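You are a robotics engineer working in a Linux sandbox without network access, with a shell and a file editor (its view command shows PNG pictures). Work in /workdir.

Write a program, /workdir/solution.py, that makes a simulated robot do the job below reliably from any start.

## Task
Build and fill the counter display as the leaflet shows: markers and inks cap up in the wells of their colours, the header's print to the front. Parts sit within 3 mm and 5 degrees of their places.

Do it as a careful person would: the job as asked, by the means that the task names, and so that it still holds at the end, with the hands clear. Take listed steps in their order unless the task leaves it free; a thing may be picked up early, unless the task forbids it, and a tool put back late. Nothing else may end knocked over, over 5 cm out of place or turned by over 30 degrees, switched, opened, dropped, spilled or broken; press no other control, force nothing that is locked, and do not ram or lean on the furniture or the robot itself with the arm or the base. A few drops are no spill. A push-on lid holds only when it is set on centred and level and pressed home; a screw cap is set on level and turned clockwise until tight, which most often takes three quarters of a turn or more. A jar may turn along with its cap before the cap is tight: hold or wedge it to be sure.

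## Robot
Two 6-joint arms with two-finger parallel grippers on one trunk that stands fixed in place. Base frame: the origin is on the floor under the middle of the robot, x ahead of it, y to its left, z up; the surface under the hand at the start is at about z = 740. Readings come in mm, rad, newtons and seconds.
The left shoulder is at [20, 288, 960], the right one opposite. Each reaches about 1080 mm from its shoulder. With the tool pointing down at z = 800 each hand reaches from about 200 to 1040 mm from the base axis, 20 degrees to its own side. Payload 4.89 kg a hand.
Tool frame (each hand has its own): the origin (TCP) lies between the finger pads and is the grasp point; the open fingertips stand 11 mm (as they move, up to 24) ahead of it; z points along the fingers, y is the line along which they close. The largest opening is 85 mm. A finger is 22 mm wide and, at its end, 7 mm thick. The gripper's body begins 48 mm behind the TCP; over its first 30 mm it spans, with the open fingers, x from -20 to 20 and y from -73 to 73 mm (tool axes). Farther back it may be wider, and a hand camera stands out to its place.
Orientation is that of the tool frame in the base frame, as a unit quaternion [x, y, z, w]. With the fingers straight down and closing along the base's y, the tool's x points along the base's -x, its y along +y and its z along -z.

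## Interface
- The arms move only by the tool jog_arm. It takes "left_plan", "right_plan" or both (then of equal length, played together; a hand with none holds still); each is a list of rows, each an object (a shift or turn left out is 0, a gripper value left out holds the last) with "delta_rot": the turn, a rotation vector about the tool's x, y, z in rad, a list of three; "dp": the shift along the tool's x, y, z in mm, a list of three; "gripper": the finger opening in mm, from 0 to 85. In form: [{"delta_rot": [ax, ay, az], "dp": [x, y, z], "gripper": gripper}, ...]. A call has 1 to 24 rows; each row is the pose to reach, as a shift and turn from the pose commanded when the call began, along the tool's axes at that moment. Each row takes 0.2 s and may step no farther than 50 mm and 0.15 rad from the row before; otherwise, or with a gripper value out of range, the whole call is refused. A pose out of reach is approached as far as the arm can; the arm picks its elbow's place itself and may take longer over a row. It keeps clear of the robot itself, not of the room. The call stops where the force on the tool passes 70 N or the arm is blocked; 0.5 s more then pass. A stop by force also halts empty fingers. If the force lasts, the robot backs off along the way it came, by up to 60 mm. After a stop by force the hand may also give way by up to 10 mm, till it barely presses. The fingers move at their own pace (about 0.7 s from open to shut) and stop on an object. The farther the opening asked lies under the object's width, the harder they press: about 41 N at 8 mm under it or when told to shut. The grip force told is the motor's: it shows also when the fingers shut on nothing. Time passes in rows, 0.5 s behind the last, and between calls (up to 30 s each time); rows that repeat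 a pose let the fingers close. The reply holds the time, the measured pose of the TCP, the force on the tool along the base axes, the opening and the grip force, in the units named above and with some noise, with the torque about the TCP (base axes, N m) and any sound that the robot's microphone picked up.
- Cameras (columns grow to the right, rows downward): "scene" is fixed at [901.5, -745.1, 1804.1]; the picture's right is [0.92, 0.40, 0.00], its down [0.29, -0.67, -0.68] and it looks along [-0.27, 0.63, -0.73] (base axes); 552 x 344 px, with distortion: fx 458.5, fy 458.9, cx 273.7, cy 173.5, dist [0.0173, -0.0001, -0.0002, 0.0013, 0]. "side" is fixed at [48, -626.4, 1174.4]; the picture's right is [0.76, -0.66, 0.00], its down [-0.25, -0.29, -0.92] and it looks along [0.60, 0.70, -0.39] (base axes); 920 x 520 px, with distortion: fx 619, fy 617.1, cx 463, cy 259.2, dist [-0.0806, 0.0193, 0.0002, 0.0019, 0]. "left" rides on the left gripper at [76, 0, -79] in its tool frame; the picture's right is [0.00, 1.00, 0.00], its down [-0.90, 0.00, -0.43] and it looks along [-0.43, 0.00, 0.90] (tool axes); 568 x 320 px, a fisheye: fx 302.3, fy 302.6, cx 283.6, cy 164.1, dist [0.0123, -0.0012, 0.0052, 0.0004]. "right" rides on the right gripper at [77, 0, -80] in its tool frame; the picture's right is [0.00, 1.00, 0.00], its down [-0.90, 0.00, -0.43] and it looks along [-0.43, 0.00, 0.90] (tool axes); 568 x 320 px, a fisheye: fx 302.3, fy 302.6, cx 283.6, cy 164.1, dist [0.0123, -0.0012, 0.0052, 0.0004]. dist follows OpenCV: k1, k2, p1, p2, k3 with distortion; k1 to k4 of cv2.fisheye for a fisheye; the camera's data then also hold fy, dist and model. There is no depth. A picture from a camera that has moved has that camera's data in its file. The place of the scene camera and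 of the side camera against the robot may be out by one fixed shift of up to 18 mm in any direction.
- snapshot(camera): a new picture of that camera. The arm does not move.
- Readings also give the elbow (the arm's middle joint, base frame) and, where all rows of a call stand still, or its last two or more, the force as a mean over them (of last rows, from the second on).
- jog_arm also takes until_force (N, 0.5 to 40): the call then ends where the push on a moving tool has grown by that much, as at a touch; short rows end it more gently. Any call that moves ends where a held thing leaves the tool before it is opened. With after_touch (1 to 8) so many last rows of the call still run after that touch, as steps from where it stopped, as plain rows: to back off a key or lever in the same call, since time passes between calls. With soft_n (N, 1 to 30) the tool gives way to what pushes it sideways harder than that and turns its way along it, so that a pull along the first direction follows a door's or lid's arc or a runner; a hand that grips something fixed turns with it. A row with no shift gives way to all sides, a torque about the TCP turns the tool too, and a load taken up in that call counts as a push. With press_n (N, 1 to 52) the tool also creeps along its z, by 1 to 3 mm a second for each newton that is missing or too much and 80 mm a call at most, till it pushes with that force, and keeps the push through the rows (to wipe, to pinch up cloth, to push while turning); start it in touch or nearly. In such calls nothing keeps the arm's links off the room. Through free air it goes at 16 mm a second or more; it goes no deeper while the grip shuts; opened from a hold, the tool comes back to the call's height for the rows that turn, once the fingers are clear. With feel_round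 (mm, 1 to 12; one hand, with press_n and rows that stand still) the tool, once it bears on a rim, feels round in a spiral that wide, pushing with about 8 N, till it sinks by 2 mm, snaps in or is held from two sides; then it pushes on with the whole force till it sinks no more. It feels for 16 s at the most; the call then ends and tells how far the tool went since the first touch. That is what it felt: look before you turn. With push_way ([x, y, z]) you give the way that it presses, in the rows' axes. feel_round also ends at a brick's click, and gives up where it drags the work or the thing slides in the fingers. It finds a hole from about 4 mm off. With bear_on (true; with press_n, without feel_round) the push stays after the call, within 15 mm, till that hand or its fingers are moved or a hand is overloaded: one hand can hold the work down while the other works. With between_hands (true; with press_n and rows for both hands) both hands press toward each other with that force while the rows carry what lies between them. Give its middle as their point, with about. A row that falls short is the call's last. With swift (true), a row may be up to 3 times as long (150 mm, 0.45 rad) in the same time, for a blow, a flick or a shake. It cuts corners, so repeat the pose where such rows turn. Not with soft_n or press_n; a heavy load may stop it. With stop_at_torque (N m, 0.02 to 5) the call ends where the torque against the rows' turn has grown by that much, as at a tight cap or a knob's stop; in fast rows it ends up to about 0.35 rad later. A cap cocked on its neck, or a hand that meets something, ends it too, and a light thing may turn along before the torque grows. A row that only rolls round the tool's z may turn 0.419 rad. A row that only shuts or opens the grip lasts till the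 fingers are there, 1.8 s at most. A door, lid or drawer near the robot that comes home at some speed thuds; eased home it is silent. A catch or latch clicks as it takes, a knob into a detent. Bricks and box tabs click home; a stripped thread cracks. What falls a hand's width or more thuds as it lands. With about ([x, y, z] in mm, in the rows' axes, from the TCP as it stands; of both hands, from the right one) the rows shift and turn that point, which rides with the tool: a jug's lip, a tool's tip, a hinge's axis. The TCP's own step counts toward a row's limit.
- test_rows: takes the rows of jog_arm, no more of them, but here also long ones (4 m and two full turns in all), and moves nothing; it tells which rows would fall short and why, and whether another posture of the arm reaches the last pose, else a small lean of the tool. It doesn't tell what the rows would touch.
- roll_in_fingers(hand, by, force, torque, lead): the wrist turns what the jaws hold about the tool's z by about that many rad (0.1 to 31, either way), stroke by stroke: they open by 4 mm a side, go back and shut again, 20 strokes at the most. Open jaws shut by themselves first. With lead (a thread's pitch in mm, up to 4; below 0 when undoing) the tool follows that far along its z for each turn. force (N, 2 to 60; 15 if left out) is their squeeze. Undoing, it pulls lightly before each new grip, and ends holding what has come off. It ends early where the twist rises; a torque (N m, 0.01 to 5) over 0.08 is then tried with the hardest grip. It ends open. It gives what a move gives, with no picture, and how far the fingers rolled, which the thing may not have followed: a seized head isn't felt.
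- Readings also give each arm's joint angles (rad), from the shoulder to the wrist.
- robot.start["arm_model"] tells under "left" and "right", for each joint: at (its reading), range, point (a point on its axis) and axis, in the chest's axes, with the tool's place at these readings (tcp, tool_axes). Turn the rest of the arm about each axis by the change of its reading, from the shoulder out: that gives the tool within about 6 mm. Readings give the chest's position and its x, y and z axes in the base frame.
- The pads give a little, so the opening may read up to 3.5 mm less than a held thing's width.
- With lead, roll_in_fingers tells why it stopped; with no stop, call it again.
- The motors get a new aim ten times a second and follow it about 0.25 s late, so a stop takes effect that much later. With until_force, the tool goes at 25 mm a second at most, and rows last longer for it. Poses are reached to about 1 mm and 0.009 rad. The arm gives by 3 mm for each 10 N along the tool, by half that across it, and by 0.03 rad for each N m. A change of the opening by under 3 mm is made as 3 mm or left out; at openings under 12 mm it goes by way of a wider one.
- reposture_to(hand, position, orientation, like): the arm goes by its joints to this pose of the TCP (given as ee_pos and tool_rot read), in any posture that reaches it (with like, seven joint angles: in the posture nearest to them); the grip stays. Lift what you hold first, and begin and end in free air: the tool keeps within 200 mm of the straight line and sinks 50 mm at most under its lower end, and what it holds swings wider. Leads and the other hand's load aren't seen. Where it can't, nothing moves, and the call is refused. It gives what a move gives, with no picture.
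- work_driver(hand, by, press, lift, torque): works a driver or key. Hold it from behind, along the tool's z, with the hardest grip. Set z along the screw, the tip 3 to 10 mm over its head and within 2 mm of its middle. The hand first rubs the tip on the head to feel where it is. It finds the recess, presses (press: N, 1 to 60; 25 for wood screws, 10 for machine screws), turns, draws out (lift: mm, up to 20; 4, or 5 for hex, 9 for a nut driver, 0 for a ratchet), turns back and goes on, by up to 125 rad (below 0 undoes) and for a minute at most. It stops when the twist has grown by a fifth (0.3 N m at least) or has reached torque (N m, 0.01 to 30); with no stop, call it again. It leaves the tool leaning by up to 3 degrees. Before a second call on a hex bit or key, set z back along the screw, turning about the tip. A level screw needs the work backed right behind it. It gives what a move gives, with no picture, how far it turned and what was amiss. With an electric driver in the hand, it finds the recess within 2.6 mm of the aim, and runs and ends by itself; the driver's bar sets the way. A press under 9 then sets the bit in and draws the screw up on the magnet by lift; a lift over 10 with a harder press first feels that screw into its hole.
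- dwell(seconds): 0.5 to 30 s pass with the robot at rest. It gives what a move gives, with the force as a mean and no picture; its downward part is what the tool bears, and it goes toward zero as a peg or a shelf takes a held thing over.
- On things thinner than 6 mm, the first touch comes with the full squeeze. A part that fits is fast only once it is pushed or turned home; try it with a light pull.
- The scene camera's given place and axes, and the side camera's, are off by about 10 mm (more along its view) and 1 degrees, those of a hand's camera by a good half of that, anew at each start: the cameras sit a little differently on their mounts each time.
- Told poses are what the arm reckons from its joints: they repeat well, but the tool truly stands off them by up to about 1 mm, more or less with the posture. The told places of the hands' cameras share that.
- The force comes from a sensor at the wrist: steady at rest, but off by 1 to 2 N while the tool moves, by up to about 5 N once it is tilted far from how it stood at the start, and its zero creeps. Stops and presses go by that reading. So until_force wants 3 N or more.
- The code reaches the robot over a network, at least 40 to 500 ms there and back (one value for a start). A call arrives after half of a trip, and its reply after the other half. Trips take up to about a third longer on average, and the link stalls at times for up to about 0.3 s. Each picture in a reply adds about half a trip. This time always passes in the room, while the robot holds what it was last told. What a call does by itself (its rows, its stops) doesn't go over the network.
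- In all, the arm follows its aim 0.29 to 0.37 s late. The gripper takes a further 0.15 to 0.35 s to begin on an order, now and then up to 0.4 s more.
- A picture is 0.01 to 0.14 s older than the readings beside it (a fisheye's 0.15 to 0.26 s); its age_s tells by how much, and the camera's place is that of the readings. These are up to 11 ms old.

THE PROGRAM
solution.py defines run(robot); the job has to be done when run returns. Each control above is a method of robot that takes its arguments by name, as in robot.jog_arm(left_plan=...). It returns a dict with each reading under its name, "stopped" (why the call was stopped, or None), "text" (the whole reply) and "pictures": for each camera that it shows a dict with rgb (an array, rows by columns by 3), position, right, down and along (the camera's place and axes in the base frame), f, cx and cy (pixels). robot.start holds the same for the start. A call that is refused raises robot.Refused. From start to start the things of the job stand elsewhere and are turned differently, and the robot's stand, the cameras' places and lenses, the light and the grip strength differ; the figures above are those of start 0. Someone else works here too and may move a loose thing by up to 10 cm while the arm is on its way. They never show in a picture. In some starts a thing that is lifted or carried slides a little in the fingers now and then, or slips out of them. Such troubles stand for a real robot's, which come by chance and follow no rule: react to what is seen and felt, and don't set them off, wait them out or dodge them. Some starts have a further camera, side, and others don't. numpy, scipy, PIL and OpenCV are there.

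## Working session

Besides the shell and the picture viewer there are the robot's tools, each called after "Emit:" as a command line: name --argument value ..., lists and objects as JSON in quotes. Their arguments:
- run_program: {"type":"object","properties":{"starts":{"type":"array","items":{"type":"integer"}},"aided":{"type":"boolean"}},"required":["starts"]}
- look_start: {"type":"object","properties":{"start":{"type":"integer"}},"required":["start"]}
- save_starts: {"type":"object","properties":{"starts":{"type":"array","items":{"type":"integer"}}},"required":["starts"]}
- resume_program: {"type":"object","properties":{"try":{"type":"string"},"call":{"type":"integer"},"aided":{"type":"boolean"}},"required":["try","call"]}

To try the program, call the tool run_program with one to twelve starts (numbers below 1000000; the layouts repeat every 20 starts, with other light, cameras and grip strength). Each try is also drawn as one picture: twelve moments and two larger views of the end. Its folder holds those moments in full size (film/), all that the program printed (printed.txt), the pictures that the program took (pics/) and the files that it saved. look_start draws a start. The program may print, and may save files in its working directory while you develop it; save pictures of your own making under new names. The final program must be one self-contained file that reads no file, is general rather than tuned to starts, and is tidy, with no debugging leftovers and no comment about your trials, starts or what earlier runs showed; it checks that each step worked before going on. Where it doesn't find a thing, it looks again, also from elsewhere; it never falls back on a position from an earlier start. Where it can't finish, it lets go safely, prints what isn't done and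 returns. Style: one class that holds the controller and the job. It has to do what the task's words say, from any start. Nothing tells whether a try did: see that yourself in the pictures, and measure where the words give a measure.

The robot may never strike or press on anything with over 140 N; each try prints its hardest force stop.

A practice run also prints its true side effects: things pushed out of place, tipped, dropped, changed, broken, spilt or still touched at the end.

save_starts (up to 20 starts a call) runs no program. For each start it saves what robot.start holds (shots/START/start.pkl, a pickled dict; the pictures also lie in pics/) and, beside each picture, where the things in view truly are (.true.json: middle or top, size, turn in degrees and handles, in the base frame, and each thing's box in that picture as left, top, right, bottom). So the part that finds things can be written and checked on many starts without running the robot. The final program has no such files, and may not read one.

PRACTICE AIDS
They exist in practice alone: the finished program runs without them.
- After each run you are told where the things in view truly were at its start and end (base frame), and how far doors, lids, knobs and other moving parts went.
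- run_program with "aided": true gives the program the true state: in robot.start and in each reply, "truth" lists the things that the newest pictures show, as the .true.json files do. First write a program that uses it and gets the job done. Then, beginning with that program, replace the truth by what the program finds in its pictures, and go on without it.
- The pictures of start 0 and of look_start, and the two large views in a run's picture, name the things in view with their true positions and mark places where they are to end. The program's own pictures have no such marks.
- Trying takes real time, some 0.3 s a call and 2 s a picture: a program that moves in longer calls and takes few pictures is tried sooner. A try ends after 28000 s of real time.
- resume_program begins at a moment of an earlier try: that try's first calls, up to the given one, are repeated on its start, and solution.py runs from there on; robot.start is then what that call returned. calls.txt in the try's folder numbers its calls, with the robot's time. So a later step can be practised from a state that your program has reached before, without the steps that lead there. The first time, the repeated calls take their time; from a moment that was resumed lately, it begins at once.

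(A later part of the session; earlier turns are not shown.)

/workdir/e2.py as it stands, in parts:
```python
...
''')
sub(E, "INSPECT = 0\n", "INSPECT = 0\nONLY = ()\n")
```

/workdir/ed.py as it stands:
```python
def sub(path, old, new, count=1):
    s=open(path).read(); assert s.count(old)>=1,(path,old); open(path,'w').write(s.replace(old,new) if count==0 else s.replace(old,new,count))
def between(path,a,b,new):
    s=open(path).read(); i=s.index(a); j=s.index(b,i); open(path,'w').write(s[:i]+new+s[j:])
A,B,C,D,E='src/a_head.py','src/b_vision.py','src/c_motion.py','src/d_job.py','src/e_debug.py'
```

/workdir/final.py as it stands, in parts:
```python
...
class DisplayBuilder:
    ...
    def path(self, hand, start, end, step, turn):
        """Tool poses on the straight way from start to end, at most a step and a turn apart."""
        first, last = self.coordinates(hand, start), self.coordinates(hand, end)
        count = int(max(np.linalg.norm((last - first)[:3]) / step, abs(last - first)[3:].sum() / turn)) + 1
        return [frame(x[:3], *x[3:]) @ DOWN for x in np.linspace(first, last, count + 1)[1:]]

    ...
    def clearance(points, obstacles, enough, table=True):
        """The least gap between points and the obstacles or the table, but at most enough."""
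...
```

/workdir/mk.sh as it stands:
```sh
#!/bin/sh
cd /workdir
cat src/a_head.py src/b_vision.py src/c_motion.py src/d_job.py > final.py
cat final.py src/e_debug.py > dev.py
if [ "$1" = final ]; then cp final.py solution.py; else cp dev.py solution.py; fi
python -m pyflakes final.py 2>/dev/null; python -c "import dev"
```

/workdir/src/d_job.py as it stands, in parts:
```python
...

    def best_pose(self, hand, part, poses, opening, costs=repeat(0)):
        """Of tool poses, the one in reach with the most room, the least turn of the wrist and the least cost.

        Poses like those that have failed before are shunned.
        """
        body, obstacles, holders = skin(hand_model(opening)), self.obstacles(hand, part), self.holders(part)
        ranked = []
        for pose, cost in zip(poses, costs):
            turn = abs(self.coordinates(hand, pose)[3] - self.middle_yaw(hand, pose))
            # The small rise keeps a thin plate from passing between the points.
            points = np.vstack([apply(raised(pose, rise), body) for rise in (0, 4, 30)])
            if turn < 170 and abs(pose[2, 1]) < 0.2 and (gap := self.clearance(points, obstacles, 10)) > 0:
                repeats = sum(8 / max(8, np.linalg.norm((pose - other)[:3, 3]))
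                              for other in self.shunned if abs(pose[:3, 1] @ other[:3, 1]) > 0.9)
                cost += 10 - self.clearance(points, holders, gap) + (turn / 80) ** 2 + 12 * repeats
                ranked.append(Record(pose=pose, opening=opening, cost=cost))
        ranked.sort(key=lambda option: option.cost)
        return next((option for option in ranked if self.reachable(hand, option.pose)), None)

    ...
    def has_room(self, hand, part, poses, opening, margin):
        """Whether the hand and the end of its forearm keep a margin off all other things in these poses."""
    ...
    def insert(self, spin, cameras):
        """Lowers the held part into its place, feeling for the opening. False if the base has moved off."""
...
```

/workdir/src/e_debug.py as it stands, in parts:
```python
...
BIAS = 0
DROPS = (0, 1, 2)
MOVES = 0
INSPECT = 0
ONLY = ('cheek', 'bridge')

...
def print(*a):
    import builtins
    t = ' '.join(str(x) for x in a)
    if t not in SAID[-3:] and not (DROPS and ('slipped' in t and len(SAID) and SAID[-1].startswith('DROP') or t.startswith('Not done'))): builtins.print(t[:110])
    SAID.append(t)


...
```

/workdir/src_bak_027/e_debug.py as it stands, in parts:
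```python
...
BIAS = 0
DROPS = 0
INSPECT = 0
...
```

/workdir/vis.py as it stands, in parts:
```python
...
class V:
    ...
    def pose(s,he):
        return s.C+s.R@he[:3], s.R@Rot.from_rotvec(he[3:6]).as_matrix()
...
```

```bash
cd /workdir; sed -n 261,620p src/d_job.py
```

```text
        """Pairs of tool poses: one takes a part lying on the table at a slant, the other then stands it on its foot."""
        heading, spot = yaw_of(lying, 2), apply(lying, (0, 0, 0.58 * part.skin[:, 2].max()))
        pick = self.kept_above(TABLE_Z, girth(part, lying, heading), frame(spot, heading, 45) @ DOWN)
        hold = inverse(frame(lying[:3, 3], heading)) @ pick
        return [[pick, frame((*spot[:2], TABLE_Z), heading + turn, -90) @ hold] for turn in (0, 180)]

    def plan_stand_up(self, hand, part):
        """The first and last tool pose that stand a part up. It has to lie in the open, across the arm."""
        if not part.flat or part.pose[2, 2] > 0.5 or apply(part.pose, part.skin)[:, 2].min() > TABLE_Z + 5:
            return None
        heading = yaw_of(part.pose, 2)
        opening = girth(part, part.pose, heading) + 15
        across = abs(np.sin(np.radians(heading - self.middle_yaw(hand, part.pose @ DOWN)))) > 0.75
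        for poses in self.slants(part, part.pose):
            if across and self.has_room(hand, part, poses, opening, 8):
                return Record(pose=poses[0], end=poses[1], opening=opening)

    def best_pick(self, hand, part):
        """The tool pose that takes a part from above, however it lies or leans: by its sides or by its ends."""
        along, heights = part.skin[:, part.axis], apply(part.pose, part.skin)[:, 2]
        middle, reach = (along.max() + along.min()) / 2, np.ptp(along) / 2 - 12
        picks = []
        for turn, shifts in ((0, np.linspace(-reach, reach, 7)), (90, (0,))):
            heading, poses, costs = yaw_of(part.pose, part.axis) + turn, [], []
            width = girth(part, part.pose, heading)
            for shift, share, flip, pitch in product(shifts, (0, 0.15, 0.3), (0, 180), (0, -18, 18, -35, 35)):
                pose = frame(apply(part.pose, (middle + shift) * np.eye(3)[part.axis]), heading + flip, pitch) @ DOWN
                section = heights[abs(along - middle - shift) < 12]
                rise = share * np.ptp(section)
                poses.append(self.kept_above(section.min() + rise, width, pose))
                costs.append(turn / 9 + abs(shift) / 15 + rise / 2 + abs(pitch) / 10)
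            if width < 80:
                picks.append(self.best_pose(hand, part, poses, min(85, width + 15), costs))
        return min(filter(None, picks), key=lambda pick: pick.cost, default=None)

    def plan_lay_out(self, hand, part):
        """The first and last tool pose that move a part to the nearest open place among the holders."""
        pick = self.best_pick(hand, part)
        if pick is None:
            return None
        heading, points = yaw_of(part.pose, part.axis), apply(part.pose, part.skin)
        middle = np.r_[points.mean(0)[:2], points[:, 2].min()]
        stance = max(part.lying, key=lambda pose: abs(pose[2, :3] @ part.pose[2, :3]), default=None)
        homes = np.array([other.home[:2, 3] for other in self.parts if other.home is not None])
        spots = product(*map(np.arange, homes.min(0) - (20, 160), homes.max(0) + (20, 160), (30, 30)))
        spots = sorted(spots, key=lambda spot: np.linalg.norm(middle[:2] - spot))
        obstacles = self.obstacles(hand, part) + self.holders()
        for margin, spot, turn in product((35, 18), spots, (90, -90)):
            place = frame((*spot, TABLE_Z))
            shift = place @ frame(yaw=self.middle_yaw(hand, place @ DOWN) + turn) @ inverse(frame(middle, heading))
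            if self.clearance(apply(shift, points), obstacles, margin, False) >= margin:
                end, laid = shift @ pick.pose, at_height(shift @ frame(part.pose[:3, 3], heading), TABLE_Z)
                sequels = self.slants(part, laid @ stance) if part.lying else [[]]
                if any(self.has_room(hand, part, [end] + poses, pick.opening, margin) for poses in sequels):
                    return Record(pose=pick.pose, end=end, opening=pick.opening)

    def choose(self, part, planner):
        """The plan of the first hand for which a planner has one, or None."""
        first = self.hand_for(part, part.pose[1, 3])
        for hand in (first, OTHER[first]):
            self.park(OTHER[hand])
            if plan := planner(hand, part):
                return Record(hand=hand, **vars(plan))

    @staticmethod
    def in_hand(part, tool):
        return inverse(tool) @ spun(part, part.pose, tool[:3, 1])

    # ------------------------------------------------------------ taking and placing

    def grip(self, part, plan, width):
        """Closes a hand on a part that is at least so wide there, looking again on the way down.

        A grip that fails stays among the shunned ones.
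        """
        hand, grasp, planned = plan.hand, plan.pose, self.in_hand(part, plan.pose)

        def look_again():
            self.follow(part, self.snapshot(hand))
            pose = spun(part, part.pose, (grasp @ planned)[:3, 1])
            if part.kind == "header":
                # Gripped at a lean, it would bind in its slot.
                pose = pose @ frame(roll=-np.degrees(pose[2, 1]))
            return pose @ inverse(planned)

        self.shunned.append(grasp)
        self.set_fingers(hand, plan.opening)
        self.travel(hand, raised(grasp, 110))
        for rise in (48, 0):
            target = raised(look_again(), rise)
            self.line_up(hand, target)
            if self.move(hand, target, step=5, touch=7) and self.tool(hand)[2, 3] > target[2, 3] + 3:
                raise RuntimeError("the fingers met something")
        target, free_force = look_again(), self.force(hand)
        if np.linalg.norm((target - self.tool(hand))[:2, 3]) > 4:
            raise RuntimeError("it has moved")
        self.wide_views = []
        self.set_fingers(hand, max(0, width - 9))
        if not max(1, width - 5) < self.opening(hand) < plan.opening - 4:
            raise RuntimeError("the fingers did not close on it")
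        self.shunned.pop()
        # The pads have centred and squared the part; the rest of the miss stays.
        miss = untwist(inverse(target) @ self.tool(hand)) * (1, 0, 1, 0, 1, 0)
        in_hand = inverse(twist(miss)) @ planned
        self.load = Record(hand=hand, part=part, gripped=in_hand, in_hand=in_hand, slid=0.0, knocked=False,
                           rest=self.tool(hand) @ in_hand, width=self.opening(hand), opening=plan.opening,
                           free_force=free_force)
        part.hidden, part.flat = 0, False

    def lift(self):
        """Draws the held part out of its holder, giving way sideways where it binds."""
        load, hand = self.load, self.load.hand
        for _ in range(5):
            push = (self.force(hand) - load.free_force) * (1, 1, 0)
            if np.linalg.norm(push) > 1.5:
                self.move(hand, frame(1.5 * unit(push) + 0.15 * push) @ self.tool(hand))
            load.rest = at_height(self.tool(hand) @ load.in_hand, load.rest[2, 3])
            if not self.move(hand, raised(load.rest, 40) @ inverse(load.in_hand), step=5, touch=15):
                break
        else:
            raise RuntimeError("it sticks in its holder")

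    def take(self, part):
        """Gets an upright part into a hand. False if it can't be gripped as it is."""
        grasp = part.pose[2, 2] > 0.8 and self.choose(part, self.best_grasp)
        if not grasp:
            return False
        self.grip(part, grasp, part.width)
        self.lift()
        found = self.measure_grip([self.snapshot(grasp.hand)])
        if self.load.slid > 12:
            raise RuntimeError("it has slid in the fingers")
        if found and found.share > 0.55:
            self.centre_camera()
        return True

    def rearrange(self, part):
        """Stands a fallen part up on the table or, where there is no room for that, moves it into the open."""
        plan = self.choose(part, self.plan_stand_up) or self.choose(part, self.plan_lay_out)
        if not plan:
            raise RuntimeError("there is no room to take hold of it")
        points = apply(inverse(plan.pose) @ part.pose, part.skin)
        self.grip(part, plan, np.ptp(points[abs(points[:, 0]) < 9, 1]))
        self.lift()
        self.load.rest = plan.end @ self.load.in_hand
        self.put_down()

    def release(self):
        load, self.load = self.load, None
        self.set_fingers(load.hand, load.opening)
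        load.part.seen = load.part.pose[:3, 3]

    def lower(self, target):
        """Lowers the held part until it bears. A marker pivots between the pads under more than a light push."""
        step, touch = (1.5, 6) if self.load.part.kind == "marker" else (2.5, 13)
        self.move(self.load.hand, target, step, touch)

    def put_down(self):
        """Sets a held part down at its rest: where it was taken from, unless it was given a new one."""
        load, hand = self.load, self.load.hand
        home = load.rest @ inverse(load.in_hand)
        off = untwist(inverse(home) @ self.tool(hand))
        if np.linalg.norm((home - self.tool(hand))[:2, 3]) > 25 or np.linalg.norm(off[3:]) > 0.2:
            self.travel(hand, raised(home, 60))
            self.move(hand, raised(home, 60), step=12)
        for offset in OFFSETS:
            target = frame(offset) @ home
            self.line_up(hand, target, load.in_hand[:3, 3])
            self.lower(raised(target, -4))
            if self.tool(hand)[2, 3] < target[2, 3] + 6 or offset == OFFSETS[-1]:
                break
            self.move(hand, raised(self.tool(hand), 7), step=4)
        self.release()

    def post_watcher(self, hand, part):
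        """Sets the other hand's camera where it sees a part's place from the side."""
        watcher, goal = OTHER[hand], self.base.pose @ part.goal
        yaws = [-SIDE[watcher] * yaw for yaw in (30, 50, 70, 90, 110, 130)]
        across = {yaw: abs(np.sin(np.radians(yaw - yaw_of(self.tool(hand))))) for yaw in yaws}
        for yaw, pitch in product(sorted(yaws, key=across.get, reverse=True), (-28, -15)):
            if self.look(watcher, apply(goal, 60 * UP), yaw, pitch, 450) is not None:
                return [watcher]
        return []

    def sight(self, cameras):
        """Measures the base and the held part in the same pictures. False if the base has moved off."""
        views = self.track_base([self.snapshot(camera) for camera in cameras])
        if views:
            self.measure_grip(views)
        return bool(views)

    def withdraw(self, rise, free_force):
        """Draws the held part back after a miss. If the base comes along, sets it down and lets go."""
        hand = self.load.hand
        self.move(hand, raised(self.tool(hand), rise), step=4)
        if self.force(hand)[2] < free_force - 2:
            self.move(hand, raised(self.tool(hand), -rise - 8), step=2.5, touch=20)
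            self.release()
            raise RuntimeError("it has jammed")

    def insert(self, spin, cameras):
        """Lowers the held part into its place, feeling for the opening. False if the base has moved off."""
        load, hand, part = self.load, self.load.hand, self.load.part

        def seat():
            return self.base.pose @ part.goal @ spin @ inverse(load.in_hand)

        def height():
            return self.tool(hand)[2, 3] - seat()[2, 3]

        if not self.sight(cameras):
            return False
        rim = part.rims[-1]
        self.line_up(hand, seat(), load.in_hand[:3, 3])
        self.move(hand, raised(seat(), rim + 5), step=5, touch=8)
        for attempt, offset in enumerate(OFFSETS[:1] + OFFSETS):
            if not self.sight(cameras):
                return False
            if height() < rim + 2:
                self.move(hand, raised(self.tool(hand), rim + 5 - height()), step=4)
            target = seat() @ frame(offset)
            self.line_up(hand, target, load.in_hand[:3, 3])
            free_force = self.force(hand)[2]
            self.lower(raised(target, -6 - max(0, load.slid)))
            # A marker would only pivot in the fingers if it were moved round on a rim.
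            if height() > 4 and attempt and part.kind != "marker":
                self.feel_for_opening(hand)
            if height() < 4:
                return True
            rim = min((rim for rim in part.rims if rim > height() - 5), default=height())
            self.withdraw(max(5, rim + 6 - height()), free_force)
            load.knocked = True
            if len(cameras) == 1:
                cameras += self.post_watcher(hand, part)
        raise RuntimeError("it does not go in")

    def place(self):
        """Carries the held part over its place, seats it, lets go and checks it."""
        load, hand, part = self.load, self.load.hand, self.load.part
        for attempt in range(3):
            seat = self.best_seat(hand, part, load.in_hand)
            if seat is None:
                raise RuntimeError("there is no room to put it in")
            goal = self.base.pose @ part.goal
            tops = [apply(other.pose, other.skin)[:, 2].max() for other in self.parts if other.placed]
            hover = raised(seat.pose, max(tops, default=TABLE_Z + BASE_TOP) + 35 - goal[2, 3])
            self.travel(hand, hover)
            if self.tool(hand)[2, 3] > hover[2, 3] + 20:
                self.move(hand, hover, step=12)
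            cameras = [hand] + (self.post_watcher(hand, part) if attempt or part.kind == "header" else [])
            if self.insert(inverse(goal) @ seat.pose @ load.in_hand, cameras):
                break
            self.move(hand, raised(self.tool(hand), 80), step=10)
            self.find_base(OTHER[hand])
            self.park(OTHER[hand])
        else:
            raise RuntimeError("the base does not stay put")
        self.release()
        if not self.accept(part, cameras):
            raise RuntimeError("it does not show in its place")

    def accept(self, part, cameras):
        """Whether the part between the open fingers is in its place. The header is also rid of its lean."""
        if self.check(part, cameras) and part.kind == "header":
            self.straighten(part, cameras)
        return part.placed

    def straighten(self, part, cameras):
        """Tips the header to and fro with the open fingers as long as it leans too far in its slot.

        Tipped right over, its foot slides to the far wall of the slot. Tipped back just past upright,
        it rests against that wall; how far that is, is learnt from which way it then leans.
        """
        hand, goal = cameras[0], self.base.pose @ part.goal
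        hold, play, past = inverse(goal) @ self.tool(hand), (self.opening(hand) - part.width) / 2, 1.7
        hold[1:3, 3] = 0, part.grip[0]
        for attempt in range(8):
            lean = np.degrees((inverse(self.base.pose) @ part.pose)[1, 2])
            if not part.placed or abs(lean) < 1.3:
                break
            past += 0.6 * np.sign(lean) * (attempt > 0)
            if not self.move(hand, goal @ hold, step=5, touch=7):
                for shift in (play + 6, 1.5 - play):
                    self.move(hand, goal @ frame((0, shift, 0)) @ hold, step=2)
                for _ in range(20):
                    if (inverse(goal) @ self.tool(hand))[1, 3] > 0.2 - play - past:
                        self.move(hand, frame(-0.5 * goal[:3, 1]) @ self.tool(hand))
                self.move(hand, goal @ hold, step=2)
            self.check(part, cameras)

    # ------------------------------------------------------------ the job

    def clear_hands(self):
        """Sets down what is held, eases any other grip and draws the hands up."""
        if self.load:
            self.park(OTHER[self.load.hand])
            self.put_down()
        for hand in SIDE:
            if self.state[f"{hand}_finger_force"] > 3:
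                self.set_fingers(hand, min(85, self.opening(hand) + 16))
            if self.tool(hand)[2, 3] < SAFE_Z - 5:
                self.move(hand, at_height(self.tool(hand), SAFE_Z), step=15)

    def let_go(self):
        """Lowers a part that is still held straight down until it bears, and releases it."""
        if self.load:
            self.move(self.load.hand, at_height(self.tool(self.load.hand), TABLE_Z), step=5, touch=7)
            self.release()
            self.clear_hands()

    def install(self, part):
        """Brings one part to its place, looking for it anew after whatever goes wrong."""
        unseen = 0
        for attempt in range(12):
            try:
                if attempt:
                    self.clear_hands()
                    part.pose = None
                    if self.inspect(part):
                        return
                    self.find(part, anywhere=True)
                if self.take(part):
                    return self.place()
                self.rearrange(part)
            except (RuntimeError, self.robot.Refused) as trouble:
                print(f"{part.name}: {trouble}")
                unseen += part.pose is None
                if unseen == 2:
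                    break
        raise RuntimeError(f"the {part.name} could not be put in")

    def build(self):
        try:
            for hand in ("right", "left"):
                self.calibrate(hand)
                if self.leaflet is None:
                    self.find_leaflet(hand)
                self.wide_views = []
                for part in sorted(self.parts, key=lambda part: part.kind == "cheek"):
                    if part.hand == hand:
                        self.find(part)
            for part in self.parts:
                self.install(part)
        except (RuntimeError, self.robot.Refused) as trouble:
            print(f"Stopped: {trouble}")
        for step in (self.clear_hands, self.let_go, lambda: self.park("right"), lambda: self.park("left")):
            try:
                step()
            except (RuntimeError, self.robot.Refused) as trouble:
                print(f"While clearing the hands: {trouble}")
        missing = [part.name for part in self.parts if not part.placed]
        print(f"Not done: {', '.join(missing)}" if missing else "The display is built and filled.")


def run(robot):
    DisplayBuilder(robot).build()
```

```bash
cd /workdir; cp -r src src_bak_031; cat > /tmp/e.py <<'EOF'
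import sys; sys.path.insert(0,'/workdir')
from ed import *
sub(D, '''    def best_pose(self, hand, part, poses, opening, costs=repeat(0)):
''', '''    def failures(self, pose):
        """About how often a grip like this one has failed."""
        return sum(8 / max(8, np.linalg.norm((pose - other)[:3, 3]))
                   for other in self.shunned if abs(pose[:3, 1] @ other[:3, 1]) > 0.9)

    def best_pose(self, hand, part, poses, opening, costs=repeat(0)):
''')
sub(D, '''                repeats = sum(8 / max(8, np.linalg.norm((pose - other)[:3, 3]))
                              for other in self.shunned if abs(pose[:3, 1] @ other[:3, 1]) > 0.9)
                cost += 10 - self.clearance(points, holders, gap) + (turn / 80) ** 2 + 12 * repeats
''', '''                cost += 10 - self.clearance(points, holders, gap) + (turn / 80) ** 2 + 12 * self.failures(pose)
''')
sub(D, '''            if across and self.has_room(hand, part, poses, opening, 8):''',
'''            if across and self.failures(poses[0]) < 1.5 and self.has_room(hand, part, poses, opening, 8):''')
sub(D, '''            except (RuntimeError, self.robot.Refused) as trouble:
                print(f"{part.name}: {trouble}")''', '''            except (RuntimeError, ValueError, self.robot.Refused) as trouble:
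                print(f"{part.name}: {trouble}")''')
sub(D, '''        except (RuntimeError, self.robot.Refused) as trouble:
            print(f"Stopped: {trouble}")''', '''        except Exception as trouble:
            print(f"Stopped: {trouble}")''')
sub(D, '''            except (RuntimeError, self.robot.Refused) as trouble:
                print(f"While''', '''            except Exception as trouble:
                print(f"While''')
sub(E, "DROPS = (0, 1, 2)", "DROPS = 0")
sub(E, "ONLY = ('cheek', 'bridge')", "ONLY = ()")
EOF
python /tmp/e.py; grep -n "1075" -r runs/031_start1075/printed.txt | head -2; cat runs/031_start1075/printed.txt; cat runs/031_start1078/printed.txt; cat rep.py; ls runs | tail -30; ls start0 start0/pics
```

```text
DROP first cheek
first cheek: the right arm fell short (out of reach)
GAVE UP first cheek
DROP second cheek
second cheek tries 2 standup
DROP first cheek
first cheek: there is no room to take hold of it
GAVE UP first cheek
DROP second cheek
second cheek: the fingers did not close on it
second cheek tries 3 layout layout standup
"""Replays a recorded try through the present code: rep.py RUN [stop-call]; returns the builder."""
import sys,pickle,cv2,numpy as np
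import dev
from dev import *
from builtins import print
np.set_printoptions(suppress=True,linewidth=170,precision=2)
class End(BaseException): pass
def unpack(r):
    r=dict(r); r['pictures']={k:dict(p,rgb=cv2.imdecode(p['rgb'],1)) for k,p in r['pictures'].items()}; return r
class Replay:
    class Refused(Exception): pass
    def __init__(s,run,stop=10**9):
        s.L=pickle.load(open(f'runs/{run}/log.pkl','rb')); s.start=unpack(s.L[0][2]); s.log=[0]; s.truth=[]; s.stop=stop
    def __getattr__(s,name):
        def call(**kw):
            i=len(s.log)
            if i>=min(s.stop,len(s.L)) or s.L[i][0]!=name: print('replay ends at',i,name); raise End
            s.log.append(0); r=unpack(s.L[i][2]); s.truth=r.get('truth',s.truth); return r
        return call
def replay(run,stop=10**9):
    d=Debug(Replay(run,stop)); d.lines=[]
    try: d.build()
    except End: pass
    return d
def view_at(d,i):
    L=d.robot.L; j=max(k for k in range(i) if 'time_s' in L[k][2] and 'left_ee_pos' in L[k][2]); d.state=L[j][2]; d.robot.log=[0]*i; d.robot.stop=10**9
    return d.snapshot(L[i][1]['camera'])
def draw(s,v,items,sc=2,crop=None):
    im=cv2.resize((v.rgb*255).astype(np.uint8),None,fx=sc,fy=sc,interpolation=cv2.INTER_CUBIC)
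    for b,pose in items:
        P,T,O,C=s.contour(b,pose,v)
        if not len(P): continue
        R=pose[:3,:3].T
        n,e,f=s.match_edges(v,apply(pose,P),T@R,O@R,C,2); q=s.project(v,apply(pose,P))
        for a,ok in zip(q,f&(abs(((q-e)*n).sum(1))<.9)): cv2.circle(im,tuple(np.round((a+.5)*sc-.5).astype(int)),1,(0,255,0) if ok else (255,0,255),-1)
    im=im[::-1,::-1,::-1]
    if crop: im=im[crop[1]*sc:crop[3]*sc,crop[0]*sc:crop[2]*sc]
    return im.copy()
if __name__=='__main__':
    d=replay(sys.argv[1],*map(int,sys.argv[2:])); print('\n'.join(l for l in d.lines if 'base' not in l))
    if d.leaflet: print('leaflet',(d.leaflet[1]@frame((0,96,0)))[:2,3],yaw_of(d.leaflet[1]))
028_start1049
028_start1052
028_start1053
028_start1054
028_start1055
028_start1056
028_start1057
028_start1058
028_start1059
028_start1060
028_start1061
028_start1062
029_start1063
029_start1064
029_start1065
029_start1066
029_start1067
029_start1068
030_start1069
030_start1070
030_start1071
030_start1072
030_start1073
030_start1074
031_start1075
031_start1076
031_start1077
031_start1078
031_start1079
031_start1080
start0:
pics

start0/pics:
000_left.json
000_left.png
000_right.json
000_right.png
000_scene.json
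000_scene.png
000_side.json
000_side.png
```

View /workdir/start0/pics/000_scene.png

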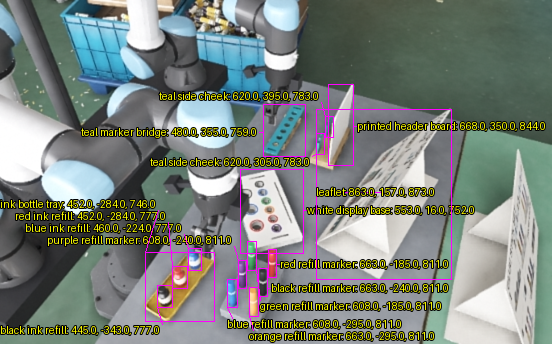

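```bash
cd /workdir; python - <<'EOF'
from ed import *
sub(D, "product((35, 18), spots, (90, -90))", "product((35, 18, 10), spots, (90, -90))")
EOF
./mk.sh; python rep.py 028_start1052 | tail -5; ./mk.sh final; awk 'length>120' solution.py; wc solution.py; tail -5 solution.py; cat endoff.py
```

```text
[562 859s]   touch [-0.3  0.1  6.7] [0.1, -0.8, 1.3] 
[568 864s]    confirm header 7 0.85 455 err [ 0.2 -0.7  0. ] tilt 0.5/1
[569 864s] DONE header 1 [ 0.  -0.3  0.3] [-0.17 -0.4 ]
[569 864s] CLEAR
leaflet [793.94  27.02] -87.0
 1475  9090 78238 solution.py
        print(f"Not done: {', '.join(missing)}" if missing else "The display is built and filled.")


def run(robot):
    DisplayBuilder(robot).build()
import sys,pickle,numpy as np
from scipy.optimize import least_squares
M=dict(black=-85, blue=-51, green=-17, orange=17, red=51, purple=85); I=dict(black=-60, blue=0, red=60)
def offsets(T):
    b=[t for t in T if 'base' in t['name']][0]; out={}
    a=np.radians(b['yaw']); R=np.array([[np.cos(a),-np.sin(a)],[np.sin(a),np.cos(a)]])
    for t in T:
        n=t['name']; p=(np.array(t['centre'][:2])-b['centre'][:2])@R; c=n.split()[0]
        g=(114*np.sign(p[0]),10) if 'cheek' in n else (0,10) if 'bridge' in n else (0,56) if 'header' in n else (M[c],10) if 'refill marker' in n else (I[c],-40) if 'ink refill' in n else None
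        if g is not None: out[n+(str(g[0]) if 'cheek' in n else '')]=(np.linalg.norm(p-g),t['centre'][2],t['tilt'])
    return out
for r in sys.argv[1:]:
    L=pickle.load(open(r+'/log.pkl','rb')); T=[e[2]['truth'] for e in L if 'truth' in e[2]][-1]
    o=offsets(T); w=sorted(o,key=lambda k:-o[k][0])
    print(r[-13:],len(o),[(k.replace(' refill',''),round(float(o[k][0]),1)) for k in w[:3]],'tilt',max(v[2] for v in o.values()))
```

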